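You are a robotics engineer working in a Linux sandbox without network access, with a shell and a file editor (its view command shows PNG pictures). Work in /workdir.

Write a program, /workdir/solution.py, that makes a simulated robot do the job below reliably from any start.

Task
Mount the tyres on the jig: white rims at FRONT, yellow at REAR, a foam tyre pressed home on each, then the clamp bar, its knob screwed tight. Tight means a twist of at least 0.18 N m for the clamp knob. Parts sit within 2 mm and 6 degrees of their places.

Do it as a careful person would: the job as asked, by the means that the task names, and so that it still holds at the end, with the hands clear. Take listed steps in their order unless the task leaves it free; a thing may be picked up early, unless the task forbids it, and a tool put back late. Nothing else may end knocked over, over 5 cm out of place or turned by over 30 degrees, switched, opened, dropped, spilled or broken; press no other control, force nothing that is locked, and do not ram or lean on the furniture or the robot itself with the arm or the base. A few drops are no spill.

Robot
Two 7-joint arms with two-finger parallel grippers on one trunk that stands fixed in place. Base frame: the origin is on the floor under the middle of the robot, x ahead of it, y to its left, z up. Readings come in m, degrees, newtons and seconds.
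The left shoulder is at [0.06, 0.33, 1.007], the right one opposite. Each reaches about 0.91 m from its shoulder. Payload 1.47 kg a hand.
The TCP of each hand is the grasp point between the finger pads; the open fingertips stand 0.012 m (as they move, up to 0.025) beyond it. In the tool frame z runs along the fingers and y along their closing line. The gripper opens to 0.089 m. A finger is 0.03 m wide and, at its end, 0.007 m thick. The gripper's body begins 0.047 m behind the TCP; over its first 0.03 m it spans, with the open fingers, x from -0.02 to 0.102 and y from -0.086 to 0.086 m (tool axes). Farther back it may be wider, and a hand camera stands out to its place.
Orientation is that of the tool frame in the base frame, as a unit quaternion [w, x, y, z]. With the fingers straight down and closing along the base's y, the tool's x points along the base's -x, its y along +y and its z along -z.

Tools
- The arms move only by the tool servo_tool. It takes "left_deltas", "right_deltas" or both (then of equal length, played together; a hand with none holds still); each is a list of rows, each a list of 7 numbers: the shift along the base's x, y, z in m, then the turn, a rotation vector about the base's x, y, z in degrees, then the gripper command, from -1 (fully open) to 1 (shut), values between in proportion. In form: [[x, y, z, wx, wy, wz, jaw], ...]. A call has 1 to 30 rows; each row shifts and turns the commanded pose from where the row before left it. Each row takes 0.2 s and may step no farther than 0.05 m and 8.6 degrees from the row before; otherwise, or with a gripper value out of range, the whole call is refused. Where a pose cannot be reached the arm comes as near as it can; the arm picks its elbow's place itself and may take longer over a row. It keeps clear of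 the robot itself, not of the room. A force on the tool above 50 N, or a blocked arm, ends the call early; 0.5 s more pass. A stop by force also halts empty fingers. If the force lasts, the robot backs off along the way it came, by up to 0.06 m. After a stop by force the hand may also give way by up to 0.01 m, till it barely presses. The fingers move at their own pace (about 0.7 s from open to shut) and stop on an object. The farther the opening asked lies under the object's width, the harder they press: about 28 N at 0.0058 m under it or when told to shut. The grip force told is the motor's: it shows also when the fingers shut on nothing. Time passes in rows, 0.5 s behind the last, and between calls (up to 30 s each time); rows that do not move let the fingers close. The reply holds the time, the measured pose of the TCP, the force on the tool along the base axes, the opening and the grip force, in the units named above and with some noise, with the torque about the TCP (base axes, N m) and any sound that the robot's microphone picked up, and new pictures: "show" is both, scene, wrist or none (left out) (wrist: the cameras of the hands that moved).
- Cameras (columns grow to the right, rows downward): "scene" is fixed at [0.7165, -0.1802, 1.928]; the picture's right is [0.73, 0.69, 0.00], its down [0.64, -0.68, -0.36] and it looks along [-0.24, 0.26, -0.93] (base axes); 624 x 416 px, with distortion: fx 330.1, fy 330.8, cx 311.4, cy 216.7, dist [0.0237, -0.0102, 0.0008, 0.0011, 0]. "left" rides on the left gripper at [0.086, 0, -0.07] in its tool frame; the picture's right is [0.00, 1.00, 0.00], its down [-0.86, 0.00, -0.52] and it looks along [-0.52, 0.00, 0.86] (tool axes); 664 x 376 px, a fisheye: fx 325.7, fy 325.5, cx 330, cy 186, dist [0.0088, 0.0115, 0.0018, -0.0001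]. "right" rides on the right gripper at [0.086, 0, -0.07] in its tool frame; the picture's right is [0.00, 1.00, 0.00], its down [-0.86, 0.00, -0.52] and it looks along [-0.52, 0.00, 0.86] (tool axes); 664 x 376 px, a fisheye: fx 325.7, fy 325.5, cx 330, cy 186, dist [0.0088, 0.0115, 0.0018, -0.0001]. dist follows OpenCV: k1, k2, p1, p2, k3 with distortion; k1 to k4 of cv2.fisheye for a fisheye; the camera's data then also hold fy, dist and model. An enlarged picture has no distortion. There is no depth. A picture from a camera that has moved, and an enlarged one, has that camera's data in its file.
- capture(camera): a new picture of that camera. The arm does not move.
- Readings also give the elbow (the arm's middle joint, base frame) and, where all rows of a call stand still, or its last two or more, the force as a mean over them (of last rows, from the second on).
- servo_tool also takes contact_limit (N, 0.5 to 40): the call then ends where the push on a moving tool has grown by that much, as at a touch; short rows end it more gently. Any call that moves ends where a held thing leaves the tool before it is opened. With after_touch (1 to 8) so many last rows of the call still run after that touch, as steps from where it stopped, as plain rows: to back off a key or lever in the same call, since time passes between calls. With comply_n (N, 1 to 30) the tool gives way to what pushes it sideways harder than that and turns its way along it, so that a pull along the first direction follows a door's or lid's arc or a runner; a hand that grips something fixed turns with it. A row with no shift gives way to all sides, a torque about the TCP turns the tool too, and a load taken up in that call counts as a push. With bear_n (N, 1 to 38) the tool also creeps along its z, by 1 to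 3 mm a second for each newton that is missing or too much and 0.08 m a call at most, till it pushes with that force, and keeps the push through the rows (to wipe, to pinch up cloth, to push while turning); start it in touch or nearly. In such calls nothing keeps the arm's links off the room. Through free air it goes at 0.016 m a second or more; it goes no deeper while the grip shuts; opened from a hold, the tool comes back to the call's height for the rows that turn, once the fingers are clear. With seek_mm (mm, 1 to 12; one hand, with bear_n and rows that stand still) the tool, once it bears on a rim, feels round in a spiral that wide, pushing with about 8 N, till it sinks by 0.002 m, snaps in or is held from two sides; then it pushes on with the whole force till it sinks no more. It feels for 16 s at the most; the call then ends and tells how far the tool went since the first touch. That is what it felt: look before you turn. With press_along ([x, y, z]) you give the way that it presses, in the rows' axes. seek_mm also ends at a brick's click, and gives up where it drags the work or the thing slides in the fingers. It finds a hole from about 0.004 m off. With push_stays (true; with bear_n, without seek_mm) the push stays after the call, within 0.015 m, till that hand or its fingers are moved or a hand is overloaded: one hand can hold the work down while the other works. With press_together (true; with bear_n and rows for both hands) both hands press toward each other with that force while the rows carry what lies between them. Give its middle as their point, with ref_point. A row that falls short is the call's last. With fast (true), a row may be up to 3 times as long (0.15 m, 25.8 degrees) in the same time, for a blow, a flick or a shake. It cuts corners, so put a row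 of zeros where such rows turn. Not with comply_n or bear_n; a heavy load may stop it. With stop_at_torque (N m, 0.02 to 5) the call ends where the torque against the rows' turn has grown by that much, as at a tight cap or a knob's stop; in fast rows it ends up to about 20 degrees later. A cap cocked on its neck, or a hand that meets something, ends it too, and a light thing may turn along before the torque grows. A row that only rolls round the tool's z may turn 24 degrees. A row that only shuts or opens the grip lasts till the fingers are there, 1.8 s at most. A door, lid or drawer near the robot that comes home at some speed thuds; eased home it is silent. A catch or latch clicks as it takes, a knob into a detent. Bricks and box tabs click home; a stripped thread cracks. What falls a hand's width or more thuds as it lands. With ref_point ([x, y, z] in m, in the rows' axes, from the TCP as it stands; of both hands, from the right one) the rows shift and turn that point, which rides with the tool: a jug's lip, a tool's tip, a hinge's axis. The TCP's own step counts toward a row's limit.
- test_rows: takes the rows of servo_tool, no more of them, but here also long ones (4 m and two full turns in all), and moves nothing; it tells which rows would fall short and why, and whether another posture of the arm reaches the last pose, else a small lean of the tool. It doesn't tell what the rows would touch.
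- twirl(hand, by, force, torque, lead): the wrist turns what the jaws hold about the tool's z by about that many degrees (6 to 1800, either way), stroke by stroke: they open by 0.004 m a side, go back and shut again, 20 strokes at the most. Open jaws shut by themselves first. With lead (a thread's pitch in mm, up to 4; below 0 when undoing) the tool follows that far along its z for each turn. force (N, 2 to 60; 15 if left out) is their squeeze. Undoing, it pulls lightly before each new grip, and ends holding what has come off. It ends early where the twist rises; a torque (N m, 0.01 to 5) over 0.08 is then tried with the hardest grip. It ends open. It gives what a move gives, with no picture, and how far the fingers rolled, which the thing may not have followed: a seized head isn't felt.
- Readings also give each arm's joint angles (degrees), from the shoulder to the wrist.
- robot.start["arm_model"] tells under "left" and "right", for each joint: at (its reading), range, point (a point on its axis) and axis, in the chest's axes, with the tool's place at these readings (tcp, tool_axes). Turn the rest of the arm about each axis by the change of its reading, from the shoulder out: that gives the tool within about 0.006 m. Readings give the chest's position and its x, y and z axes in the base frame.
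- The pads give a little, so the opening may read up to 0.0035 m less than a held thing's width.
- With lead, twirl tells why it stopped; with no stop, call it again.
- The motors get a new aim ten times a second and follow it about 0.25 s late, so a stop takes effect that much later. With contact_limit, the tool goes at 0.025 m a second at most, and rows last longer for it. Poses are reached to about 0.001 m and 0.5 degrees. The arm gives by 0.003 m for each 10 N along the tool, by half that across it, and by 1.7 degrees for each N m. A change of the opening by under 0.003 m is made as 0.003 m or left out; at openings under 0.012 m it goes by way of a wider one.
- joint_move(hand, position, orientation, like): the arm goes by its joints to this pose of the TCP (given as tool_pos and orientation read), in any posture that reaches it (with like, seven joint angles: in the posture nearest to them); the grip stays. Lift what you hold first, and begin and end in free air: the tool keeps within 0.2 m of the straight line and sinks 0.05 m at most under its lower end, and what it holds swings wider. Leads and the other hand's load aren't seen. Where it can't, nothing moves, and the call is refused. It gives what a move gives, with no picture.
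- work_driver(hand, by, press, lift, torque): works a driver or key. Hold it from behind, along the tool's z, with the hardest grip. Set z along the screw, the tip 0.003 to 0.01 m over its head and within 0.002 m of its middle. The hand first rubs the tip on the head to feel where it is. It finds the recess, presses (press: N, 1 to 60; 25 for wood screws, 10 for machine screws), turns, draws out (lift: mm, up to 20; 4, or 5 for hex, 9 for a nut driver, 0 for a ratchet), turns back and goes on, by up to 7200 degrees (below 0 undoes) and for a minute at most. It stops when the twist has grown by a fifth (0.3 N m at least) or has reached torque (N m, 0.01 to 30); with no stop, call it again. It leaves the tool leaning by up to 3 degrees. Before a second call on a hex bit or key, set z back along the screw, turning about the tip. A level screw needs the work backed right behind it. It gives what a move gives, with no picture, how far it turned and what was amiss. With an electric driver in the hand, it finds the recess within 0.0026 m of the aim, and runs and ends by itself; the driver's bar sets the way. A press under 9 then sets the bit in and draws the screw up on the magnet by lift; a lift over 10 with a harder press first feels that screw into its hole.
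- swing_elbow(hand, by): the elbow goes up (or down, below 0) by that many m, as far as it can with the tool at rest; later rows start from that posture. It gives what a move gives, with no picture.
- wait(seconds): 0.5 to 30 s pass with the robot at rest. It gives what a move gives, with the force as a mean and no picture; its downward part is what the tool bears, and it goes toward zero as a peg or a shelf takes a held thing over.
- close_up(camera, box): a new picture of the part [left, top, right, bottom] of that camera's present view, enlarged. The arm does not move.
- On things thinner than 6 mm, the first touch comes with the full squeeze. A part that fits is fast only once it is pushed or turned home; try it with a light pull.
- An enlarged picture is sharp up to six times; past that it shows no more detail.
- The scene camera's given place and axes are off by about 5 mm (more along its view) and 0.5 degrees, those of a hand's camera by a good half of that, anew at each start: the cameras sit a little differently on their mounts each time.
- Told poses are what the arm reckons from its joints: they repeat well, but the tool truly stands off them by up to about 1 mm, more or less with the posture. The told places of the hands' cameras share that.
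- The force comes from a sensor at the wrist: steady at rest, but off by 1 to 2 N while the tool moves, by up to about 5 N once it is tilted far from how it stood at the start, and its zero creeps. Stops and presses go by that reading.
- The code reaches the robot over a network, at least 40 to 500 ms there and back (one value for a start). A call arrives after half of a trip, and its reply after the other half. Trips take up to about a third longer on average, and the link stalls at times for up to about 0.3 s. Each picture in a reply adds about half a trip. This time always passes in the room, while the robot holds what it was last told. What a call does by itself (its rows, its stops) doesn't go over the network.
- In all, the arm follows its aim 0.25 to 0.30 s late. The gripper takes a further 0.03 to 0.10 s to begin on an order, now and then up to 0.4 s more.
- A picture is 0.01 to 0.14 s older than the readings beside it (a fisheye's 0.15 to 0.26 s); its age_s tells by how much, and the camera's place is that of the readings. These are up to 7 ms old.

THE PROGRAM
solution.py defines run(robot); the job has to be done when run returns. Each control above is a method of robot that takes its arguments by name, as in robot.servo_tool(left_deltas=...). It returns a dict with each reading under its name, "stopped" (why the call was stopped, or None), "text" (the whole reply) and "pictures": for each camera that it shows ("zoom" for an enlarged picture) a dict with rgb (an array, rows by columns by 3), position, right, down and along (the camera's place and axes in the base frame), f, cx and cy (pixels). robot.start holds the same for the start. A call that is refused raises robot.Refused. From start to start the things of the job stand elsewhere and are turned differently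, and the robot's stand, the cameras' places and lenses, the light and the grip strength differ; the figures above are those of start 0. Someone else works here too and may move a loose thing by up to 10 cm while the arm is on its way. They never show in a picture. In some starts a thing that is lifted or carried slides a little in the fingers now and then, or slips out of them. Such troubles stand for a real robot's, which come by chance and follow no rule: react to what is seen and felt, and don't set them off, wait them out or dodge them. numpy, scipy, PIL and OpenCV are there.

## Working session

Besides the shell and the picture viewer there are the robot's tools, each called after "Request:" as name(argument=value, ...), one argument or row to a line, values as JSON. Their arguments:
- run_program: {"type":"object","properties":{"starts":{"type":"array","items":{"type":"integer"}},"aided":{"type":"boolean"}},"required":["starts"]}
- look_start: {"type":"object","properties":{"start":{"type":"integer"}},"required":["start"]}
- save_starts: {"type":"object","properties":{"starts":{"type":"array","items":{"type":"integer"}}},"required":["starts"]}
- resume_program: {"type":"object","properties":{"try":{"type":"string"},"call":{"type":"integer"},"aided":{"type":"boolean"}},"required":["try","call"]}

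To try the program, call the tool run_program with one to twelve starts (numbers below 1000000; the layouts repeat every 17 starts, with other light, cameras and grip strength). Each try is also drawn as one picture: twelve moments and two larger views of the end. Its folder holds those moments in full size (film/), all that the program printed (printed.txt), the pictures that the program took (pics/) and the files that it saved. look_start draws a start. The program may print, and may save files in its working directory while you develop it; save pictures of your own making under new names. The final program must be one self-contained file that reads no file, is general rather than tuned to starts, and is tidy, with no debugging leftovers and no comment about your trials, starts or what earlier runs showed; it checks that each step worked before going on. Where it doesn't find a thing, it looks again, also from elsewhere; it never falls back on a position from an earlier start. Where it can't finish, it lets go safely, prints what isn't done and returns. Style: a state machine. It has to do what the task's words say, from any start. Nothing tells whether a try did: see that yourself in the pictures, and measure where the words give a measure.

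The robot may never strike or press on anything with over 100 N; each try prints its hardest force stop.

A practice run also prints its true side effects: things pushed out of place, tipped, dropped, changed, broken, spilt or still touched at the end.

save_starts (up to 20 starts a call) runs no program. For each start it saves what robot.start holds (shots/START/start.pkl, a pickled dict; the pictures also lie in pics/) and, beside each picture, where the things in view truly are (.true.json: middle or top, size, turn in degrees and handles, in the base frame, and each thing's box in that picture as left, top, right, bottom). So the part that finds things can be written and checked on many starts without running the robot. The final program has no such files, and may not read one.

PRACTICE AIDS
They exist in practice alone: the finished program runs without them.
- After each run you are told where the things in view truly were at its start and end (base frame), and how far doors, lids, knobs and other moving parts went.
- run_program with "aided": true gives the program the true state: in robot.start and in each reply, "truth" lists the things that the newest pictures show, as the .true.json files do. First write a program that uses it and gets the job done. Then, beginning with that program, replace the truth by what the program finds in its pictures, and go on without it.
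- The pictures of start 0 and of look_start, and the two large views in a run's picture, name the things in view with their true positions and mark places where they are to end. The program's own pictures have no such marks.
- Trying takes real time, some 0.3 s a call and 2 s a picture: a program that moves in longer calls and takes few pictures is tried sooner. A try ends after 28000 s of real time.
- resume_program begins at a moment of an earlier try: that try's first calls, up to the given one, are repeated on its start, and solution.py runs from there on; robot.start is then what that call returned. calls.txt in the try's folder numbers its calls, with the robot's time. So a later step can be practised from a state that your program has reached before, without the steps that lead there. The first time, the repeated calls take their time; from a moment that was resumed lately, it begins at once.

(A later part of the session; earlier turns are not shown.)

```bash
cd /workdir; cat src/f_plan.py src/g_job.py src/x_debug.py
```

```text
# ---------------------------------------------------------------- planning

PLAY = 8 * MM                       # the fingers open this much wider than a part
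TRAVEL_HEIGHT = STUD_TOP + 12 * MM  # of carried parts, above the plate
CROWDED_FROM = 0.14                 # this far behind the jig other things may stand


@dataclass(frozen=True)
class Step:
    name: str
    where: str
    y: float
    seat: float         # height of the part's underside above the plate in the end,
    entry: float        # and when it first meets the jig
    proud: float = 0.0  # it rests this far above its seat till it is pressed or screwed home

    def frame(self, jig):
        return jig @ pose([0, self.y, self.seat], spin(90))

    def __str__(self):
        return f'{self.name} on the {self.where}'


STEPS = (
    [Step('white rim' if y > 0 else 'yellow rim', f'{peg} peg', y, 0, AXLE_TOP) for peg, y in PEGS.items()]
    + [Step('foam tyre', f'{peg} rim', y, 1.5 * MM, WHEEL_TOP, 1 * MM) for peg, y in PEGS.items()]
    + [Step('clamp bar', 'wheels', 0, WHEEL_TOP, STUD_TOP),
       Step('clamp knob', 'stud', 0, WHEEL_TOP + BAR.height, STUD_TOP, THREAD_LENGTH)])


@dataclass
class Plan:
    cost: float
    arm: Arm
    part: Part
    grip: np.ndarray    # the tool in the part's frame
    goal: np.ndarray    # the part's frame when it is let go


def aligned(frame, like, symmetry):
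    """A part's frame, turned as near to the heading of another as its symmetry allows."""
    angle = heading_of(np.linalg.inv(frame) @ like)
    return frame @ pose([0, 0, 0], spin(angle - wrap(angle, symmetry) if symmetry else angle))


def grip_pose(shape, heading, lean):
    """The tool in the frame of the part that it holds."""
    axes = attitude(heading, lean)
    middle = shape.floor - shape.bite * axes[2, 2] + FINGER_HALF_WIDTH * axes[2, 0]
    return pose([0, 0, middle] - axes[:, 2] * (finger_length(shape.width) - shape.bite), axes)


def hand_points(opening):
    """Points on the fingers, knuckles, body and camera, in the tool's frame."""
    inner, tip = opening / 2 / MM, finger_length(opening) / MM
    pieces = [(np.linspace(-15, 15, 5), (inner, inner + 8.5), tip - np.linspace(0, 40, 5)),
              ((-15, 0, 15), [inner + 17], [tip - 42]),
              ((-20, 20), np.linspace(0, inner + 42, 4), [-47]),
              ((60, 102), (0, 45), [-47])]
    half = np.array([point for piece in pieces for point in itertools.product(*piece)]) * MM
    return np.vstack([half, half * [1, -1, 1]])


def obstacles(jig, parts):
    """Upright rounded blocks: the frame on top, the half size of the core, the radius round it."""
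    blocks = [(jig @ pose([PLATE_MIDDLE, 0, 0]), (PLATE_SIZE[1] / 2, PLATE_SIZE[0] / 2), 0)]
    posts = [(0, STUD_TOP), (PIN_Y, PIN_TOP), (-PIN_Y, PIN_TOP)] + [(y, AXLE_TOP) for y in PEGS.values()]
    blocks += [(jig @ pose([0, y, top]), (0, 0), 4 * MM) for y, top in posts]
    return blocks + [(part.frame @ pose([0, 0, part.shape.height]), (part.shape.length / 2, 0), part.shape.width / 2)
                     for part in parts]


def clearance(points, blocks):
    """For each cloud of points, its distance from the nearest block."""
    least = np.inf
    for frame, half_size, radius in blocks:
        local = carry(np.linalg.inv(frame), points)
        beyond = np.abs(local[..., :2]) - half_size
        level = np.linalg.norm(np.maximum(beyond, 0), axis=-1) + np.minimum(beyond.max(-1), 0) - radius
        least = np.minimum(least, np.maximum(level, local[..., 2]).min(-1))
    return least


def pose_costs(arm, tools, opening, blocks, lift):
    """How awkward each tool pose is; infinite where the arm can't take it and lift from it."""
    points = np.array([carry(tool, hand_points(opening)) for tool in tools])
    room = clearance(points, blocks) / MM
    overhang = (points[..., 0].max(1) - arm.jig[0, 3] - CROWDED_FROM) / MM
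    costs = np.maximum(8 - room, 0) ** 2 / 8 + 10 * (room < 1.5) + np.maximum(overhang, 0) / 5
    return np.where([arm.reaches(tool) and arm.reaches(raised(tool, lift)) for tool in tools], costs, np.inf)


def plan_move(arm, part, target, others):
    """The least awkward way for an arm to bring a part to a target frame."""
    shape, blocks = part.shape, obstacles(arm.jig, others)
    source = aligned(part.frame, target, shape.symmetry)
    turns = np.arange(0, 360, 180 if shape.length else 7.5)
    unsuited = (turns[:, None] - turns) % (360 if shape.length else shape.symmetry or 7.5) != 0
    inward = arm.jig[:3, 3] - target[:3, 3] - [0, 10 * MM * arm.side, 0]
    best = Plan(np.inf, arm, part, None, None)
    for lean, shift in itertools.product(range(0, 41, 10), shape.grips):
        base_cost = lean / 8 + np.linalg.norm(shift) ** 0.5
        if base_cost >= best.cost:
            continue
        grips = np.array([pose(np.array(shift) * MM) @ grip_pose(shape, t, lean) for t in turns])
        picks, places = source @ grips, target @ grips
        pick_costs, place_costs = (
            pose_costs(arm, frame @ grips, shape.width + PLAY, blocks, arm.jig[2, 3] + TRAVEL_HEIGHT - frame[2, 3])
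            for frame in (source, target))
        # With the camera toward the jig's middle the lettering shows beside the part.
        place_costs += 1 - places[:, 1, 0] * np.sign(inward[1])
        swings = np.subtract.outer(*[[heading_of(tool) for tool in tools] for tools in (picks, places)])
        costs = base_cost + pick_costs[:, None] + place_costs + np.abs(swings) / 200
        costs[unsuited] = np.inf
        i, j = np.unravel_index(costs.argmin(), costs.shape)
        cost = costs[i, j] + np.linalg.norm(source[:3, 3] - arm.shoulder) + np.linalg.norm(target[:3, 3] - arm.shoulder)
        if cost < best.cost:
            grip = np.linalg.inv(part.frame) @ picks[i]
            best = Plan(cost, arm, part, grip, places[j] @ np.linalg.inv(grip))
    return best

# ---------------------------------------------------------------- the job

SQUEEZE = 12 * MM       # the fingers are asked to close this far under a part's width
TWIST_ASKED, TWIST_AIMED_AT = 0.18, 0.26    # N m
MOST_SETBACKS = 25


class State(enum.Enum):
    """Each state is a method of Job that returns the next state."""
    FIND_JIG = 'find_jig'
    CALIBRATE = 'calibrate'
    SURVEY = 'survey'
    CHOOSE = 'choose'
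    APPROACH = 'approach'
    GRASP = 'grasp'
    CARRY = 'carry'
    SEAT = 'seat'
    PRESS = 'press'
    SCREW = 'screw'
    RELEASE = 'release'
    CHECK = 'check'
    RECOVER = 'recover'
    FINISH = 'finish'
    END = None


class Job:
    def __init__(self, robot):
        self.robot = robot
        self.arms = [Arm(robot, 'left'), Arm(robot, 'right')]
        self.to_do = list(STEPS)
        self.loose, self.mounted = [], []
        self.jig_guesses = self.guess_jig()
        self.rough_jig = None
        self.plan = None
        self.held = None        # the part's frame in the tool's
        self.goal = None        # the plan's goal as seen from the hand's present posture
        self.unloaded = 0.0     # the upward force on the tool before the part touched
        self.carrying = False   # the part is in the hand and not yet on its seat
        self.fast = False       # it has been pressed or screwed home
        self.setbacks = 0

    @property
    def step(self):
        return self.to_do[0]

    def run(self):
        state = State.FIND_JIG
        while state is not State.END:
            try:
                state = getattr(self, state.value)()
            except (Trouble, self.robot.Refused) as trouble:
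                print(f'{state.name}: {trouble}')
                self.setbacks += 1
                if self.setbacks > MOST_SETBACKS:
                    state = State.FINISH
                else:
                    state = State.FIND_JIG if self.arms[-1].jig is None else State.RECOVER

    # ---- helpers

    def use(self, arm):
        for other in self.arms:
            if other is not arm:
                other.park()
        return arm

    def arm_near(self, point):
        return self.use(min(self.arms, key=lambda arm: np.linalg.norm(point - arm.shoulder)))

    def guess_jig(self):
        """Rough frames of the jig, from the scene camera first and then from the hands."""
        def overviews():
            height, width = self.robot.start['pictures']['scene']['rgb'].shape[:2]
            yield View(self.robot.close_up(camera='scene', box=[0, 0, width, height])['pictures']['zoom'])
            for y in (0.05, -0.05, 0.3, -0.3):
                point = np.array([0.55, y, BENCH_HEIGHT])
                arm = self.arm_near(point)
                arm.go(arm.viewpoint(point, 0.45, 0, 31), within=0.01)
                yield arm.look(point, 1)

        for arm in self.arms:
            arm.unfold()
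        for view in overviews():
            jig = spot_jig(view)
            if jig is not None:
                yield jig
                yield jig @ pose([2 * PLATE_MIDDLE, 0, 0], spin(180))

    def record(self, parts):
        """Enter parts in the list of loose ones; True if any was not known to be there."""
        news = False
        for part in parts:
            known = [other for other in self.loose if other.overlaps(part)]
            if any(other.overlaps(part) for other in self.mounted) or any(
                    other.name == part.name and apart(other.frame, part.frame) < 6 * MM for other in known):
                continue
            self.loose = [other for other in self.loose if other not in known] + [part]
            news = True
        return news

    def missing(self):
        """The names of the parts still needed whose places are not all known."""
        needed, known = [step.name for step in self.to_do], [part.name for part in self.loose]
        return [name for name in SHAPES if known.count(name) < needed.count(name)]

    def above(self, part_frame, grip):
        """The tool that holds a part so, lifted to where things travel."""
        height = self.plan.arm.jig[2, 3] + TRAVEL_HEIGHT - part_frame[2, 3]
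        return self.plan.arm.within_reach(raised(part_frame @ grip, max(height, 0)))

    def travel(self, tool):
        """Bring the hand to a pose, doing the turn on the near side of the jig."""
        arm = self.plan.arm
        near = [pose([min(0, arm.jig[0, 3] - end[0, 3]), 0, 0]) @ end for end in (arm.tool, tool)]
        arm.go(*near, tool)

    def sight(self, guess, leeway):
        """Look at the part in question: its frame (None if it isn't there) and the picture."""
        arm, shape = self.plan.arm, self.plan.part.shape
        view = arm.look(carry(guess, [0, 0, shape.height / 2]), 0.13)
        frame, score = locate(view, shape, guess, leeway, heading_of(arm.tool))
        return frame if score > STILL_SEEN else None, view

    def sight_goal(self, view):
        """Take the goal from the lettering in this picture, so that the arm's own errors drop out."""
        jig = self.plan.arm.jig
        letters, pixels = read_letters(view, jig, 4 * MM)
        if len(letters) >= 3:
            self.goal = fit_jig([(view, letters, pixels)], jig, 1)[0] @ np.linalg.inv(jig) @ self.plan.goal

    def measure_held(self):
        """See how the part sits in the fingers and where its goal lies."""
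        arm = self.plan.arm
        frame, view = self.sight(arm.tool @ self.held, (7, 1.5, 7, 1.5, 7, 3))
        if frame is None or not arm.holds(self.plan.part.shape.width):
            raise Trouble(f'the {self.plan.part.name} is not in the fingers as it was taken')
        self.held = np.linalg.inv(arm.tool) @ frame
        self.sight_goal(view)

    def gap(self):
        """How far the held part stands above its goal."""
        return (self.plan.arm.tool @ self.held)[2, 3] - self.goal[2, 3]

    def let_go(self):
        arm = self.plan.arm
        arm.grip(self.plan.part.shape.width + PLAY)
        arm.go(self.above(arm.tool @ np.linalg.inv(self.plan.grip), self.plan.grip))

    def empty_hand(self):
        """Stand a carried part back where it was taken; let any other go where it is."""
        arm, part = self.plan.arm, self.plan.part
        if self.carrying:
            self.carrying = False
            if arm.follow([self.above(arm.tool @ self.held, np.linalg.inv(self.held))], stride=4 * MM, contact_limit=12):
                self.travel(self.above(part.frame, self.plan.grip))
                arm.follow([raised(part.frame @ self.plan.grip, -8 * MM)], stride=3 * MM, contact_limit=5)
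        self.let_go()

    def fastening(self):
        """The state that follows once the part rests on its seat."""
        self.plan.part.frame = raised(self.goal, self.step.proud)
        return {'foam tyre': State.PRESS, 'clamp knob': State.SCREW}.get(self.step.name, State.RELEASE)

    # ---- states

    def find_jig(self):
        self.rough_jig = next(self.jig_guesses, None)
        return State.FINISH if self.rough_jig is None else State.CALIBRATE

    def calibrate(self):
        """Each arm reads the jig's lettering from several sides."""
        for arm in self.arms:
            self.use(arm)
            arm.mount, arm.jig, readings = np.zeros(6), None, []
            for y, heading, lean in ((0, -60, 31), (0.04, -90, 0), (0.05, 0, 0), (0.04, 90, 0),
                                     (0.03, 60, 31), (-0.05, -70, 15)):
                point = carry(self.rough_jig, LETTER_ROW) + [0, y * arm.side, 0]
                arm.go(arm.viewpoint(point, 0.22, heading * arm.side, lean), within=0.01)
                view = arm.look(point, 0.13)
                letters, pixels = read_letters(view, self.rough_jig, 10 * MM if readings else 25 * MM)
                if len(letters) >= 5:
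                    readings.append((view, letters, pixels))
                    self.rough_jig, mount, miss = fit_jig(readings, self.rough_jig, 20, 3)
            if len(readings) < 4 or miss > 0.4:
                raise Trouble("the jig's lettering can't be read")
            arm.jig, arm.mount = self.rough_jig, mount
        return State.SURVEY

    def survey(self):
        """Look over the bench, beginning where the hand last worked, till all parts are known."""
        bench = raised(self.arms[0].jig, -PLATE_HEIGHT)[:3, 3]
        last = self.plan.arm.tool[1, 3] - bench[1] if self.plan else -0.2
        for x, row in ((-0.1, (0, 0.28, -0.28)), (-0.02, (0.14, -0.14, 0.42, -0.42)), (-0.18, (0, 0.2, -0.2))):
            for y in sorted(row, key=lambda y: abs(y - last)):
                if not self.missing():
                    return State.CHOOSE
                point = bench + [x, y, 0]
                arm = self.arm_near(point)
                arm.go(arm.viewpoint(point, 0.42, 0, 31), within=0.01)
                area = pose([bench[0], point[1], arm.jig[2, 3] - PLATE_HEIGHT])
                self.record(find_parts(arm.look(point, 1), (RIM, TYRE, KNOB, BAR), area, (0.26, 0.3)))
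        if any(part.name == self.step.name for part in self.loose):
            return State.CHOOSE
        print(f'no loose {self.step.name} is to be found')
        return State.FINISH

    def choose(self):
        step = self.step
        plans = [plan_move(arm, part, step.frame(arm.jig),
                           [other for other in self.loose + self.mounted if other is not part])
                 for arm in self.arms for part in self.loose if part.name == step.name]
        if not plans:
            return State.SURVEY
        best = min(plans, key=lambda plan: plan.cost)
        if best.grip is None:
            print(f'no arm can bring the {step}')
            return State.FINISH
        self.plan = best
        return State.APPROACH

    def approach(self):
        """Hover over the part and see whether it and its neighbours still lie as known."""
        arm, part = self.use(self.plan.arm), self.plan.part
        arm.asked = part.shape.width + PLAY
        self.travel(self.above(part.frame, self.plan.grip))
        frame, view = self.sight(part.frame, (7, 7, 2, 0.5, 0.5, 3))
        if frame is None:
            self.loose.remove(part)
        else:
            part.frame = frame
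        area = pose([*part.frame[:2, 3], arm.jig[2, 3] - PLATE_HEIGHT])
        news = self.record(find_parts(view, (RIM, TYRE, KNOB), area, (0.15, 0.15)))
        if self.missing():
            return State.SURVEY
        return State.CHOOSE if news or frame is None else State.GRASP

    def grasp(self):
        arm, part, grip = self.plan.arm, self.plan.part, self.plan.grip
        arm.go(self.above(part.frame, grip), within=1.2 * MM)
        if not arm.follow([part.frame @ grip], stride=5 * MM, contact_limit=6):
            raise Trouble(f'the fingers met something on the way to the {part.name}')
        frame, _ = self.sight(part.frame, (4, 4, 2, 0.5, 0.5, 2))
        if frame is None:
            raise Trouble(f'the {part.name} is not between the fingers')
        self.unloaded = arm.force[2]
        arm.grip(part.shape.width - SQUEEZE)
        if not arm.holds(part.shape.width):
            raise Trouble(f'the fingers did not close on the {part.name}')
        self.held, self.goal, self.fast, arm.snaps = np.linalg.inv(arm.tool) @ frame, self.plan.goal, False, 0
        if self.step.proud and apart(frame, self.goal) < 4 * MM and self.gap() < self.step.proud + 3 * MM:
            return self.fastening()
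        self.carrying = True
        return State.CARRY

    def carry(self):
        arm, part = self.plan.arm, self.plan.part
        arm.go(self.above(part.frame, self.plan.grip))
        self.travel(self.above(self.goal, self.plan.grip))
        self.measure_held()
        return State.SEAT

    def seat(self):
        """Aim from just above and lower by feel; where the part catches, lift and aim a little aside."""
        arm, step, shape = self.plan.arm, self.step, self.plan.part.shape
        hover = step.entry - step.seat + 4 * MM

        def tool(height, aside=(0, 0)):
            return pose([*np.multiply(aside, MM), height]) @ self.goal @ np.linalg.inv(self.held)

        for aside in ((0, 0), (0, 0), (1, 0), (-1, 0), (0, 1), (0, -1)):
            arm.go(tool(hover), within=1.5 * MM, stride=0.015)
            self.measure_held()
            arm.go(tool(hover, aside), within=0.6 * MM, lever=max(shape.length, shape.width) / 2)
            self.unloaded = arm.force[2]
            arm.follow([tool(step.proud - 4 * MM, aside)], stride=2.5 * MM, contact_limit=7)
            if not arm.holds(shape.width):
                raise Trouble(f'the {step.name} left the fingers')
            if self.gap() < step.proud + 2.2 * MM:
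                self.carrying = False
                return self.fastening()
            arm.bear(self.unloaded)
        raise Trouble(f'the {step.name} does not go down')

    def press(self):
        """Push the tyre home; harder if its snap was not heard."""
        arm = self.plan.arm
        arm.bear(self.unloaded + 15)
        if arm.snaps == 0:
            arm.bear(self.unloaded + 28)
        self.fast = arm.snaps > 0 or (self.gap() < 2 * MM and arm.force[2] > self.unloaded + 20)
        return State.RELEASE

    def screw(self):
        """Turn the knob clockwise in long strokes, and once it resists in short ones till it is tight."""
        arm = self.plan.arm
        arm.bear(self.unloaded + 3)
        start, travel = arm.tool, np.clip(self.gap(), 0, THREAD_LENGTH)
        pivot = self.held[:3, 3] * [1, 0, 1]
        axis = carry(start, pivot)

        def tool(angle, turned):
            return raised(turned_about(start, [0, 0, angle], axis), -min(THREAD_PITCH * turned / 360, travel))

        def limit(way):
            angle = 0
            while abs(heading_of(start) + angle) < 170 and arm.reaches(tool(angle + way, 0)):
                angle += way
            return angle

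        first, last = limit(5), limit(-5)
        angle, turned, zero, twists = 0, 0, arm.twist(axis), []
        while len(twists) < 4 or np.mean(twists[-4:]) < TWIST_AIMED_AT:
            if len(twists) > 24 or turned > 360 * (THREAD_LENGTH / THREAD_PITCH + 4):
                break
            if angle - last < 15:
                arm.grip(KNOB.width + PLAY)
                arm.go(tool(first, turned), within=1 * MM, pivot=pivot)
                angle, zero = first, arm.twist(axis)
                arm.grip(KNOB.width - SQUEEZE)
                if not arm.holds(KNOB.width):
                    raise Trouble('the fingers did not close on the knob')
            stroke, limits = (15, {}) if twists else (angle - last, {'stop_at_torque': 0.2})
            arm.follow([tool(angle - stroke, turned + stroke)], pivot=pivot, settle=0, **limits)
            reached = heading_of(arm.tool) - heading_of(start)
            angle, turned = reached, turned + max(angle - reached, 5)
            twists.append(arm.twist(axis) - zero)
            if not arm.stopped and max(twists[-4:]) < 0.08:
                twists = []
        self.fast = len(twists) >= 4 and np.mean(twists[-4:]) >= TWIST_ASKED
        return State.RELEASE

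    def release(self):
        arm = self.plan.arm
        if arm.force[2] > self.unloaded + 4:
            arm.bear(self.unloaded + 2)
        self.let_go()
        return State.CHECK

    def check(self):
        """See that the part has stayed where it belongs."""
        part = self.plan.part
        frame, view = self.sight(raised(self.goal, 2 * MM), (3, 3, 6, 0.5, 0.5, 3))
        self.sight_goal(view)
        if frame is None:
            raise Trouble(f'the {part.name} is not seen in its place')
        part.frame = frame
        if apart(frame, self.goal) > 2 * MM or frame[2, 3] > self.goal[2, 3] + 2.5 * MM:
            raise Trouble(f'the {part.name} is not seated')
        if self.step.proud and not self.fast:
            raise Trouble(f'the {part.name} is not fast yet')
        part.frame = self.plan.goal
        self.loose.remove(part)
        self.mounted.append(part)
        self.to_do.pop(0)
        return State.CHOOSE if self.to_do else State.FINISH

    def recover(self):
        """Empty the hand. A part that it lost is looked for anew."""
        if self.plan:
            arm, part = self.plan.arm, self.plan.part
            if self.carrying and not arm.holds(part.shape.width):
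                self.loose.remove(part)
                self.carrying = False
            self.empty_hand()
        return State.SURVEY

    def finish(self):
        """Leave with empty hands and tell what is left."""
        for move in [self.empty_hand] * (self.plan is not None and bool(self.to_do)) + [arm.park for arm in self.arms]:
            try:
                move()
            except (Trouble, self.robot.Refused) as trouble:
                print(f'FINISH: {trouble}')
        print('Not done: ' + '; '.join(map(str, self.to_do)) if self.to_do else 'All parts are mounted.')
        return State.END


def run(robot):
    Job(robot).run()


# ======== development logging ========
np.set_printoptions(precision=1, suppress=True, linewidth=200)
_T = [0.0]; _N = [0]; _truth = []
def _wrap(cls, name, after=None, before=None):
    old = getattr(cls, name) if not isinstance(cls, dict) else cls[name]
    def new(*a, **k):
        if before: before(*a, **k)
        r = old(*a, **k)
        if after: after(r, *a, **k)
        return r
    if isinstance(cls, dict): cls[name] = new
    else: setattr(cls, name, new)
def _ang(f): return np.array([np.degrees(np.arcsin(-f[1, 2])), np.degrees(np.arcsin(f[0, 2])), heading_of(f)])
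def _note(r, a, reply):
    _T[0] = reply['time_s']
    known = ('time_s', 'left_', 'right_', 'chest', 'left joints', 'right joints')
    extra = [l for l in reply.get('text', '').split('\n') if l and not l.startswith(known)]
    if _T[0] > 0:
        print(f"     {_T[0]:.1f} {a.name[0]} {a.tool[:3,3]*1e3} h{heading_of(a.tool):.1f} l{180-tilt_of(a.tool):.1f} F{a.force} Tz{a.torque[2]:.2f} op{a.opening*1e3:.1f} g{reply[a.name+'_finger_force']}", (a.stopped or '')[:110], [e for e in extra if not e.startswith('stop')] or '')
_wrap(Arm, 'note', _note)
for _s in State:
    if _s.value:
        _wrap(Job, _s.value, before=lambda j, _s=_s: print(f'{_T[0]:.0f} ## {_s.name} {j.to_do[0] if j.to_do else ""}'))
def _plan(r, j):
    p = j.plan
    if p and r is State.APPROACH:
        print(f'  PLAN {p.arm.name} cost {p.cost:.1f} part {p.part.frame[:3,3]*1e3} lean {180-tilt_of(p.grip):.0f} h {heading_of(p.part.frame@p.grip):.0f}>{heading_of(p.goal@p.grip):.0f}')
_wrap(Job, 'choose', _plan)
_wrap(Job, 'calibrate', lambda r, j: [print('  CAL', a.name, a.jig[:3, 3] * 1e3, f'{heading_of(a.jig):.2f}', np.round(a.mount, 2).tolist()) for a in j.arms])
_wrap(Job, 'survey', lambda r, j: print('  LOOSE', [(p.name, (p.frame[:3, 3] * 1e3).round().tolist()) for p in j.loose]))
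_last = [None]
_wrap(globals(), 'locate', lambda r, *a, **k: _last.__setitem__(0, r))
def _sight(r, j, guess, leeway):
    f, s = _last[0]
    print(f'  SIGHT {j.plan.part.name} {s:.2f} at {f[:3,3]*1e3} ang {_ang(f)} d {(f[:3,3]-guess[:3,3])*1e3} {turn_vector(f[:3,:3]@guess[:3,:3].T)}')
_wrap(Job, 'sight', _sight)
_wrap(globals(), 'read_letters', lambda r, *a: _N.__setitem__(0, len(r[0])))
_wrap(Job, 'sight_goal', lambda r, j, v: print(f'  GOAL n{_N[0]} {(j.goal[:3,3]-j.plan.goal[:3,3])*1e3} {wrap(heading_of(j.goal)-heading_of(j.plan.goal)):.2f}'))
_wrap(Job, 'gap', lambda r, j: print(f'  GAP {j.plan.part.name} {r*1e3:.1f} off {((j.plan.arm.tool@j.held)[:2,3]-j.goal[:2,3])*1e3} in tool {j.plan.arm.tool[:3,:3].T@np.r_[((j.plan.arm.tool@j.held)[:2,3]-j.goal[:2,3])*1e3,0]} {j.plan.arm.name} snaps {j.plan.arm.snaps}'))
_wrap(Arm, 'twist', lambda r, a, ax: print(f'  TWIST {r:.3f}'))
_wrap(Job, 'measure_held', lambda r, j: print(f'  HELD {j.plan.arm.name} {j.plan.part.name} {(j.held[:3,3]-np.linalg.inv(j.plan.grip)[:3,3])*1e3} {turn_vector(j.held[:3,:3]@j.plan.grip[:3,:3])}'))
```

Request:
run_program(
  starts=[3,10,1,13],
)

```text
start 3: the program ran to its end; ended at 620 s after 295 calls; force stops 0; side effects: none; picture: runs/019_start3/film.png
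truly, at the start (base frame, m): white rim middle [0.481, 0.198, 0.833], turned -97.0 degrees; white rim middle [0.618, 0.301, 0.833], turned -18.0 degrees; yellow rim middle [0.611, 0.438, 0.833], turned -55.0 degrees; yellow rim middle [0.466, 0.302, 0.833], turned -61.0 degrees; clamp bar middle [0.416, 0.056, 0.825], turned -89.0 degrees; foam tyre middle [0.487, -0.133, 0.832], turned -113.0 degrees; foam tyre middle [0.481, -0.276, 0.832], turned -123.0 degrees; foam tyre middle [0.617, -0.161, 0.832], turned -67.0 degrees; foam tyre middle [0.602, -0.287, 0.832], turned -85.0 degrees; clamp knob middle [0.479, 0.105, 0.83], turned 110.0 degrees; lid middle [0.77, 0.37, 0.983], turned -90.0 degrees; fuel bottle middle [0.77, 0.37, 0.904], turned -90.0 degrees
truly, at the end (base frame, m): white rim middle [0.585, 0.204, 0.845], turned -90.0 degrees; white rim middle [0.585, 0.126, 0.845], turned -30.0 degrees; yellow rim middle [0.585, -0.044, 0.845], turned -30.0 degrees; yellow rim middle [0.585, 0.034, 0.845], turned -91.0 degrees; clamp bar middle [0.585, 0.08, 0.863], turned -90.0 degrees; foam tyre middle [0.585, 0.204, 0.846], turned -113.0 degrees; foam tyre middle [0.585, 0.126, 0.846], turned -125.0 degrees; foam tyre middle [0.585, -0.044, 0.846], turned -72.0 degrees; foam tyre middle [0.585, 0.034, 0.846], turned -83.0 degrees; clamp knob middle [0.585, 0.08, 0.878], turned 55.0 degrees; receiver cover middle [0.455, 0.673, 0.752], turned -85.0 degrees; red plug middle [0.515, -0.743, 0.826], turned -90.0 degrees
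truly, parts that move: charger start key slides from 0 (shut) to 2 (open) mm: -0 at the start, -0 to -0 on the way, -0 at the end; charger current dial turns from 0 (shut) to 90 (open) degrees: 0 at the start, 0 to 0 on the way, 0 at the end; front left steering knuckle turns from -18 (shut) to 18 (open) degrees: -0 at the start, -0 to -0 on the way, -0 at the end; front left suspension arm turns from 0 (shut) to 4 (open) degrees: -0 at the start, -0 to -0 on the way, -0 at the end; front left tie rod turns from -20 (shut) to 20 (open) degrees: 0 at the start, 0 to 0 on the way, 0 at the end; front right suspension arm turns from 0 (shut) to 4 (open) degrees: -0 at the start, -0 to -0 on the way, -0 at the end; front right steering knuckle turns from -18 (shut) to 18 (open) degrees: -0 at the start, -0 to -0 on the way, -0 at the end
5 -0.3 -0.3] Tz0.00 op38.4 g0.1  
     562.3 l [583.7  80.8 901.3] h119.9 l0.4 F[-0.7 -0.1 -0.3] Tz0.00 op38.4 g0.0  
  TWIST 0.000
     563.9 l [584.1  81.  901.4] h119.9 l0.4 F[ 0.4  0.2 -0.2] Tz0.02 op29.7 g28.3  
     570.6 l [584.3  78.1 900.7] h-118.2 l0.3 F[-0.1 -0.5  3. ] Tz0.02 op29.7 g27.9  
     572.2 l [583.6  78.8 900.6] h-150.0 l0.3 F[-1.2  0.2  4.7] Tz0.02 op29.7 g27.7  
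  TWIST 0.018
     574.1 l [583.6  78.8 900.6] h-150.1 l0.2 F[-0.5  0.  -0.2] Tz0.00 op38.4 g0.0  
     581.2 l [585.4  82.4 897.9] h88.9 l0.4 F[-0.8  0.2 -0.4] Tz-0.01 op38.4 g0.1  
     582.9 l [584.9  82.2 898. ] h120.7 l0.3 F[-0.7  0.2 -0.4] Tz0.00 op38.4 g0.1  
     584.1 l [583.9  80.8 899.2] h120.1 l0.3 F[-0.7  0.1 -0.4] Tz0.00 op38.4 g0.2  
  TWIST 0.000
     585.7 l [583.9  81.2 898.8] h120.1 l0.6 F[-1.9  1.  -0.3] Tz-0.03 op29.7 g27.7  
     593.1 l [584.6  78.  898.3] h-108.4 l0.6 F[-1.1 -0.5 -0.3] Tz-0.15 op29.7 g27.9 stopped in row 30 (left hand): the torque grew by the amount asked; the commanded pose is now the measured one 
  TWIST -0.152
     594.3 l [584.1  78.  898.3] h-122.8 l0.3 F[ 0.  -3.  -0.2] Tz0.25 op29.7 g28.2  
  TWIST 0.252
     595.5 l [584.   78.8 898.5] h-137.5 l0.3 F[-0.5 -4.9 -1.4] Tz0.32 op29.7 g28.0  
  TWIST 0.324
     597.1 l [584.6  80.5 900.2] h-138.2 l0.2 F[-1.   0.1 -0.2] Tz-0.01 op38.4 g0.1  
     603.8 l [584.6  81.7 900.9] h96.9 l0.4 F[-1.   0.2 -0.4] Tz-0.02 op38.4 g0.0  
     605.4 l [583.7  81.4 900.8] h120.4 l0.3 F[-1.   0.  -0.4] Tz-0.01 op38.4 g0.1  
  TWIST -0.009
     607.0 l [583.8  81.6 900.8] h120.4 l0.4 F[-0.9  0.6 -0.2] Tz0.07 op29.7 g28.1  
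     608.3 l [584.5  81.1 900.8] h105.3 l0.5 F[-2.2  0.7  3.7] Tz0.19 op30.0 g28.1  
  TWIST 0.191
     609.4 l [584.8  80.8 899.9] h90.3 l0.5 F[-1.9  0.   3.9] Tz0.22 op29.1 g27.6  
  TWIST 0.221
     610.6 l [585.4  81.4 899.4] h75.2 l0.2 F[-2.   0.2  4.6] Tz0.25 op30.0 g27.7  
  TWIST 0.252
     611.7 l [586.1  82.4 898.8] h60.7 l0.5 F[0.1 0.5 2.9] Tz0.38 op29.7 g27.8  
  TWIST 0.380
612 ## RELEASE clamp knob on the stud
     613.8 l [586.1  82.3 898.8] h60.5 l0.5 F[-1.   0.2 -0.4] Tz-0.01 op37.5 g0.1  
     615.0 l [584.6  81.6 921.8] h60.0 l0.5 F[-0.9  0.1 -0.4] Tz-0.02 op37.5 g0.1  
615 ## CHECK clamp knob on the stud
  SIGHT clamp knob 0.90 at [583.2  80.1 868.8] ang [-0.   0.2  0.1] d [-0.2  0.2 -3.2] [-0.   0.2  0. ]
  GOAL n8 [-0.2  0.2 -0.4] 0.06
615 ## FINISH 
     619.5 l [ 319.2  470.6 1099.7] h-30.0 l0.3 F[-1.   0.2 -0.2] Tz0.00 op37.5 g0.0  
All parts are mounted.

start 10: the program ran to its end; ended at 716 s after 354 calls; force stops 0; side effects: none; picture: runs/019_start10/film.png
truly, at the start (base frame, m): white rim middle [0.757, 0.299, 0.833], turned -74.0 degrees; white rim middle [0.601, 0.386, 0.833], turned -38.0 degrees; yellow rim middle [0.761, 0.384, 0.833], turned -85.0 degrees; yellow rim middle [0.667, 0.282, 0.833], turned -56.0 degrees; clamp bar middle [0.594, 0.074, 0.825], turned -91.0 degrees; foam tyre middle [0.58, -0.147, 0.832], turned -90.0 degrees; foam tyre middle [0.597, -0.261, 0.832], turned -59.0 degrees; foam tyre middle [0.75, -0.168, 0.832], turned -94.0 degrees; foam tyre middle [0.742, -0.277, 0.832], turned -127.0 degrees; clamp knob middle [0.654, 0.137, 0.83], turned -126.0 degrees
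truly, at the end (base frame, m): white rim middle [0.735, 0.126, 0.845], turned -90.0 degrees; white rim middle [0.735, 0.204, 0.845], turned -30.0 degrees; yellow rim middle [0.735, 0.034, 0.845], turned -90.0 degrees; yellow rim middle [0.735, -0.044, 0.845], turned -30.0 degrees; clamp bar middle [0.735, 0.079, 0.863], turned -90.0 degrees; foam tyre middle [0.735, 0.204, 0.846], turned -89.0 degrees; foam tyre middle [0.735, 0.126, 0.846], turned -59.0 degrees; foam tyre middle [0.735, -0.044, 0.846], turned -96.0 degrees; foam tyre middle [0.735, 0.034, 0.846], turned -127.0 degrees; clamp knob middle [0.735, 0.08, 0.878], turned -137.0 degrees
truly, parts that move: charger current dial turns from 0 (shut) to 90 (open) degrees: 0 at the start, 0 to 0 on the way, 0 at the end; front left steering knuckle turns from -18 (shut) to 18 (open) degrees: -0 at the start, -0 to -0 on the way, -0 at the end; front left suspension arm turns from 0 (shut) to 4 (open) degrees: -0 at the start, -0 to -0 on the way, -0 at the end; front left tie rod turns from -20 (shut) to 20 (open) degrees: 0 at the start, 0 to 0 on the way, 0 at the end; front right suspension arm turns from 0 (shut) to 4 (open) degrees: -0 at the start, -0 to -0 on the way, -0 at the end; front belt pulley turns from 0 (shut) to 360 (open) degrees: 1.4 at the start, 1.4 to 1.4 on the way, 1.4 at the end; front right steering knuckle turns from -18 (shut) to 18 (open) degrees: -0 at the start, -0 to -0 on the way, -0 at the end
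] h32.2 l10.6 F[ 2.  -1.7  0.1] Tz-0.02 op30.0 g28.4  
     669.3 l [734.2  80.6 903. ] h-77.7 l10.8 F[ 6.5 -4.6  0.1] Tz0.03 op30.0 g28.1  
  TWIST 0.031
     671.3 l [734.3  80.6 903. ] h-77.7 l10.8 F[-0.2 -0.3 -0.1] Tz0.00 op38.4 g0.0  
     675.1 l [732.2  81.8 903. ] h32.2 l9.8 F[0.2 0.1 0.1] Tz0.00 op38.4 g0.2  
     676.3 l [732.4  79.7 902.7] h32.6 l10.4 F[0.2 0.2 0. ] Tz0.00 op38.4 g0.1  
  TWIST -0.000
     677.9 l [733.3  78.  902.6] h32.5 l10.6 F[ 4.7 -2.8  0. ] Tz-0.01 op29.7 g27.6  
     681.5 l [734.   81.  902.6] h-77.9 l10.5 F[ 6.9 -4.6  0.2] Tz0.01 op29.7 g27.7  
  TWIST 0.010
     683.6 l [734.1  81.  902.6] h-77.9 l10.6 F[0.5 0.1 0.4] Tz-0.01 op37.5 g0.0  
     687.4 l [732.3  82.4 902.6] h32.3 l10.0 F[ 0.4 -0.4  0. ] Tz-0.01 op37.5 g0.1  
     688.6 l [733.5  80.1 902.5] h32.1 l10.3 F[0.5 0.1 0.1] Tz-0.01 op37.5 g0.0  
  TWIST -0.010
     690.3 l [733.9  78.6 901.9] h32.1 l10.6 F[ 4.8 -1.7  0.2] Tz0.03 op30.0 g28.4  
     692.9 l [733.7  79.5 902.2] h-25.3 l10.6 F[0.5 0.8 0.6] Tz-0.14 op30.0 g27.9 stopped in row 8 (left hand): the torque grew by the amount asked; the commanded pose is now the measured one 
  TWIST -0.140
     694.2 l [733.1  80.5 902.1] h-39.6 l10.7 F[ 0.6 -2.7  0. ] Tz0.22 op30.0 g28.1  
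  TWIST 0.224
     695.4 l [732.5  82.2 902. ] h-54.5 l10.2 F[-2.8 -1.3  0. ] Tz0.28 op29.7 g27.5  
  TWIST 0.287
     696.6 l [733.5  82.7 902.2] h-69.6 l10.1 F[-1.9 -1.3  0. ] Tz0.22 op30.0 g28.1  
  TWIST 0.225
     698.1 l [734.3  82.8 903.2] h-69.8 l10.2 F[ 0.1  0.  -0.2] Tz-0.01 op38.4 g0.0  
     701.7 l [733.1  79.6 901.7] h32.1 l10.4 F[0.1 0.1 0.5] Tz-0.01 op38.9 g0.1  
  TWIST -0.010
     703.3 l [733.6  78.6 901.8] h32.1 l10.3 F[ 5.2 -3.   0.3] Tz-0.05 op29.7 g27.8  
     704.5 l [733.   78.7 901.6] h17.5 l10.7 F[ 3.8 -3.9 -0.3] Tz0.20 op30.0 g28.2  
  TWIST 0.213
     705.6 l [732.5  79.1 901.7] h2.5 l10.5 F[ 4.5 -6.1 -0.6] Tz0.30 op30.0 g28.2  
  TWIST 0.319
706 ## RELEASE clamp knob on the stud
     708.1 l [732.3  78.8 901.9] h2.4 l10.3 F[0.3 0.2 0.1] Tz0.00 op38.1 g0.1  
     709.2 l [732.6  83.1 927.8] h2.3 l10.5 F[0.1 0.2 0.1] Tz0.00 op38.1 g0.0  
     710.4 l [731.9  79.1 926. ] h2.4 l9.9 F[0.4 0.2 0.3] Tz-0.01 op38.1 g0.0  
710 ## CHECK clamp knob on the stud
  SIGHT clamp knob 0.94 at [734.6  80.5 870.1] ang [-0.3  0.1 22.5] d [ 0.3  0.2 -1.9] [-0.3  0.1 -0. ]
  GOAL n5 [-0.1  0.1  0.3] -0.04
710 ## FINISH 
     715.5 l [ 320.3  469.1 1100.4] h-30.0 l0.4 F[0.5 0.  0.3] Tz-0.01 op38.1 g0.1  
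All parts are mounted.

start 1: the program ran to its end; ended at 632 s after 330 calls; force stops 0; side effects: none; picture: runs/019_start1/film.png
truly, at the start (base frame, m): white rim middle [0.645, 0.334, 0.833], turned -88.0 degrees; white rim middle [0.534, 0.446, 0.833], turned -55.0 degrees; yellow rim middle [0.638, 0.464, 0.833], turned -84.0 degrees; yellow rim middle [0.549, 0.355, 0.833], turned -44.0 degrees; clamp bar middle [0.462, 0.13, 0.825], turned -90.0 degrees; foam tyre middle [0.558, -0.098, 0.832], turned -174.0 degrees; foam tyre middle [0.547, -0.23, 0.832], turned -76.0 degrees; foam tyre middle [0.671, -0.082, 0.832], turned -138.0 degrees; foam tyre middle [0.646, -0.213, 0.832], turned -102.0 degrees; clamp knob middle [0.687, 0.165, 0.83], turned -71.0 degrees; receiver cover middle [0.505, 0.723, 0.752], turned -85.0 degrees
truly, at the end (base frame, m): white rim middle [0.635, 0.254, 0.845], turned -91.0 degrees; white rim middle [0.635, 0.176, 0.845], turned -30.0 degrees; yellow rim middle [0.635, 0.006, 0.845], turned -90.0 degrees; yellow rim middle [0.635, 0.083, 0.845], turned -30.0 degrees; clamp bar middle [0.635, 0.13, 0.863], turned -90.0 degrees; foam tyre middle [0.635, 0.254, 0.846], turned -174.0 degrees; foam tyre middle [0.635, 0.083, 0.846], turned -75.0 degrees; foam tyre middle [0.635, 0.176, 0.846], turned -151.0 degrees; foam tyre middle [0.635, 0.006, 0.846], turned -100.0 degrees; clamp knob middle [0.635, 0.13, 0.878], turned 148.0 degrees; red plug middle [0.565, -0.693, 0.826], turned -90.0 degrees
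truly, parts that move: charger current dial turns from 0 (shut) to 90 (open) degrees: 0 at the start, 0 to 0 on the way, 0 at the end; front left steering knuckle turns from -18 (shut) to 18 (open) degrees: -0 at the start, -0 to -0 on the way, -0 at the end; front left suspension arm turns from 0 (shut) to 4 (open) degrees: -0 at the start, -0 to -0 on the way, -0 at the end; front right suspension arm turns from 0 (shut) to 4 (open) degrees: -0 at the start, -0 to -0 on the way, -0 at the end; front right steering knuckle turns from -18 (shut) to 18 (open) degrees: -0 at the start, -0 to -0 on the way, -0 at the end
0.6 905.3] h25.5 l8.5 F[ 4.1 -3.9 -1.8] Tz0.29 op29.6 g25.8  
  TWIST 0.293
     597.1 l [636.2 130.3 905.7] h10.1 l9.0 F[ 3.6 -5.2 -0.5] Tz0.12 op29.6 g25.8  
  TWIST 0.121
     598.1 l [636.1 130.4 905.9] h-4.8 l8.9 F[ 2.4 -7.8  0.5] Tz0.27 op30.0 g25.6  
  TWIST 0.267
     599.2 l [635.6 130.2 905.8] h-19.8 l8.6 F[-0.4 -7.3  2. ] Tz0.26 op29.6 g25.9  
  TWIST 0.256
     600.3 l [635.4 130.  905.5] h-35.2 l9.1 F[-2.8 -8.8  2.2] Tz0.17 op29.6 g25.7  
  TWIST 0.162
     601.4 l [634.9 130.4 905. ] h-50.1 l8.4 F[-4.7 -8.7  4. ] Tz0.26 op30.0 g25.9  
  TWIST 0.254
     602.5 l [634.4 132.2 904.4] h-64.9 l8.7 F[-7.9 -7.4  3.9] Tz0.28 op29.6 g26.0  
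  TWIST 0.286
     603.5 l [635.1 132.2 903.7] h-80.1 l8.5 F[-9.8 -4.9  3.4] Tz0.13 op30.0 g25.9  
  TWIST 0.130
     604.6 l [635.5 133.7 903.4] h-94.6 l8.8 F[-8.5 -3.2  2.1] Tz0.25 op30.0 g26.2  
  TWIST 0.262
     605.7 l [636.7 134.2 903.2] h-109.4 l8.5 F[-4.7  0.3  0. ] Tz0.28 op29.3 g25.7  
  TWIST 0.290
     606.8 l [637.1 132.9 903.8] h-124.7 l8.3 F[ 1.3  0.7 -3.2] Tz0.16 op30.0 g26.1  
  TWIST 0.160
     607.8 l [635.7 131.  904.9] h-139.5 l8.4 F[ 7.  -1.6 -4.4] Tz0.22 op30.0 g26.0  
  TWIST 0.227
     610.2 l [635.7 131.  904.8] h-139.6 l8.4 F[-0.3  0.2  0.6] Tz0.01 op38.4 g0.0  
     616.9 l [633.  133.  906.1] h98.1 l9.1 F[-0.1  0.1  0.4] Tz0.01 op38.4 g0.1  
     618.5 l [632.  133.2 906.5] h129.8 l9.1 F[-0.4  0.2  0.1] Tz-0.01 op38.4 g0.1  
     619.6 l [634.2 133.2 905.2] h130.2 l8.9 F[-0.8  0.   0.3] Tz-0.01 op38.4 g0.1  
  TWIST -0.009
     621.1 l [633.6 132.5 905.1] h130.1 l9.0 F[-4.2 -0.8  2.4] Tz-0.05 op30.0 g26.3  
     622.1 l [634.4 132.4 905. ] h115.4 l8.5 F[-2.2 -2.5  1.8] Tz0.27 op29.3 g25.8  
  TWIST 0.272
     623.2 l [634.8 133.7 904.7] h100.6 l8.8 F[-2.1 -2.9  0.6] Tz0.18 op30.0 g25.9  
  TWIST 0.184
     624.3 l [635.8 135.5 904.7] h85.7 l8.5 F[-3.  -0.9  0.6] Tz0.23 op30.0 g25.8  
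  TWIST 0.239
     625.4 l [636.4 133.8 904.8] h70.6 l8.8 F[1.  1.2 0.5] Tz0.19 op29.6 g25.9  
  TWIST 0.190
625 ## RELEASE clamp knob on the stud
     626.8 l [636.  132.8 904.7] h70.1 l8.9 F[-0.3  0.7 -0.1] Tz-0.01 op38.4 g0.0  
     627.9 l [635.5 133.3 926. ] h70.1 l8.9 F[-0.2  0.1  0.1] Tz-0.01 op38.4 g0.1  
628 ## CHECK clamp knob on the stud
  SIGHT clamp knob 0.87 at [636.1 130.8 869.9] ang [ -0.7   0.6 -89. ] d [ 0.4 -1.1 -2.1] [-0.7  0.6  0.3]
  GOAL n5 [ 0.6 -0.5  0.9] -0.02
628 ## FINISH 
     632.1 l [ 319.9  470.1 1099.7] h-29.7 l0.1 F[0.4 0.4 0.2] Tz0.00 op38.4 g0.0  
All parts are mounted.

start 13: the program ran to its end; ended at 666 s after 293 calls; force stops 0; side effects: none; picture: runs/019_start13/film.png
truly, at the start (base frame, m): white rim middle [0.682, 0.25, 0.833], turned -79.0 degrees; white rim middle [0.504, 0.338, 0.833], turned -46.0 degrees; yellow rim middle [0.619, 0.364, 0.833], turned -76.0 degrees; yellow rim middle [0.562, 0.191, 0.833], turned -72.0 degrees; clamp bar middle [0.475, 0.047, 0.825], turned -88.0 degrees; foam tyre middle [0.558, -0.117, 0.832], turned -113.0 degrees; foam tyre middle [0.503, -0.296, 0.832], turned -62.0 degrees; foam tyre middle [0.684, -0.184, 0.832], turned -97.0 degrees; foam tyre middle [0.599, -0.342, 0.832], turned -87.0 degrees; clamp knob middle [0.571, -0.023, 0.83], turned 51.0 degrees
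truly, at the end (base frame, m): white rim middle [0.635, 0.076, 0.845], turned -90.0 degrees; white rim middle [0.635, 0.154, 0.845], turned -30.0 degrees; yellow rim middle [0.635, -0.016, 0.845], turned -90.0 degrees; yellow rim middle [0.635, -0.094, 0.845], turned -30.0 degrees; clamp bar middle [0.636, 0.03, 0.863], turned -90.0 degrees; foam tyre middle [0.635, 0.154, 0.846], turned 178.0 degrees; foam tyre middle [0.635, 0.076, 0.846], turned -62.0 degrees; foam tyre middle [0.635, -0.094, 0.846], turned -97.0 degrees; foam tyre middle [0.635, -0.016, 0.846], turned -87.0 degrees; clamp knob middle [0.635, 0.03, 0.878], turned 107.0 degrees; receiver cover middle [0.505, 0.623, 0.752], turned -85.0 degrees
truly, parts that move: charger current dial turns from 0 (shut) to 90 (open) degrees: 0 at the start, 0 to 0 on the way, 0 at the end; front left suspension arm turns from 0 (shut) to 4 (open) degrees: -0 at the start, -0 to -0 on the way, -0 at the end; front right suspension arm turns from 0 (shut) to 4 (open) degrees: -0 at the start, -0 to -0 on the way, -0 at the end; front right steering knuckle turns from -18 (shut) to 18 (open) degrees: -0 at the start, -0 to -0 on the way, -0 at the end
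  29.2 900.7] h144.9 l0.8 F[ 0.3  0.1 -0.2] Tz0.00 op38.3 g0.0  
  TWIST -0.000
     601.6 r [634.5  30.1 900.7] h144.8 l0.9 F[2.7 2.4 0. ] Tz-0.01 op30.0 g27.1  
     608.7 r [635.1  29.8 899.9] h-91.2 l0.2 F[-2.   1.4  4.2] Tz0.02 op30.0 g27.8  
     610.2 r [635.   29.9 899.8] h-114.5 l0.1 F[0.4 3.3 3.4] Tz0.02 op30.0 g27.8  
  TWIST 0.020
     612.3 r [635.   30.  899.9] h-114.7 l0.2 F[ 0.1  0.2 -0.1] Tz0.00 op38.3 g0.0  
     619.4 r [634.8  27.4 896.7] h121.5 l0.9 F[0.4 0.  0. ] Tz0.00 op38.3 g0.0  
     621.1 r [634.4  26.8 897.1] h145.1 l0.9 F[ 0.3  0.  -0.4] Tz0.00 op38.3 g0.1  
     622.5 r [634.1  28.9 898.5] h145.1 l0.9 F[ 0.3  0.  -0.1] Tz-0.01 op38.3 g0.0  
  TWIST -0.010
     624.4 r [634.8  29.9 898.8] h145.1 l0.9 F[ 2.9  2.7 -0.1] Tz0.01 op29.7 g28.1  
     631.3 r [634.9  30.2 898.3] h-91.1 l0.5 F[ 3.2  4.3 -0.2] Tz0.01 op29.2 g27.8  
     632.8 r [634.9  30.1 898.2] h-114.7 l0.4 F[ 2.   3.6 -0.1] Tz0.03 op29.2 g28.0  
  TWIST 0.029
     634.9 r [634.9  30.2 898.3] h-114.7 l0.4 F[0.2 0.  0.1] Tz0.00 op38.3 g0.1  
     641.8 r [634.3  26.7 898.3] h121.1 l1.0 F[ 0.3  0.2 -0.3] Tz0.00 op38.3 g0.1  
     643.5 r [634.3  26.4 898.5] h144.7 l1.1 F[ 0.5  0.  -0.2] Tz0.00 op38.3 g0.1  
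     644.8 r [634.9  29.1 899.2] h145.1 l0.7 F[0.4 0.  0.1] Tz0.01 op38.3 g0.1  
  TWIST 0.010
     646.5 r [635.5  29.7 899. ] h145.1 l0.6 F[ 2.2  1.9 -0.1] Tz-0.01 op30.0 g28.0  
     652.1 r [634.2  30.2 898.5] h-2.5 l0.5 F[-1.5  0.7  0.2] Tz-0.17 op30.0 g27.5 stopped in row 20 (right hand): the torque grew by the amount asked; the commanded pose is now the measured on 
  TWIST -0.169
     653.5 r [635.1  30.1 898.7] h-16.7 l0.6 F[ 1.6  2.2 -0.3] Tz0.21 op30.0 g28.1  
  TWIST 0.209
     654.8 r [634.8  30.3 898.9] h-31.7 l0.6 F[ 1.9  4.4 -0.1] Tz0.30 op29.7 g27.7  
  TWIST 0.298
     656.2 r [635.5  29.9 898.9] h-46.6 l0.8 F[1.7 3.8 0.1] Tz0.31 op30.0 g28.0  
  TWIST 0.311
     657.5 r [636.7  27.5 899.1] h-61.5 l0.7 F[ 3.5  4.1 -0.1] Tz0.35 op29.2 g28.1  
  TWIST 0.364
658 ## RELEASE clamp knob on the stud
     659.1 r [635.5  27.6 899.2] h-62.3 l1.3 F[ 0.3 -0.1 -0.1] Tz0.00 op38.3 g0.1  
     660.4 r [635.6  27.3 922.3] h-62.3 l1.2 F[0.2 0.1 0. ] Tz0.00 op38.3 g0.0  
660 ## CHECK clamp knob on the stud
  SIGHT clamp knob 0.81 at [633.6  30.2 866.7] ang [-0.5  0.6 90.2] d [-0.1  0.2 -2.9] [-0.5  0.6  0. ]
  GOAL n10 [-0.  -0.6  0.1] -0.01
660 ## FINISH 
     665.7 r [ 319.7 -469.8 1100.3] h30.3 l0.2 F[ 0.8  0.  -0.2] Tz0.00 op38.3 g0.1  
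All parts are mounted.
```

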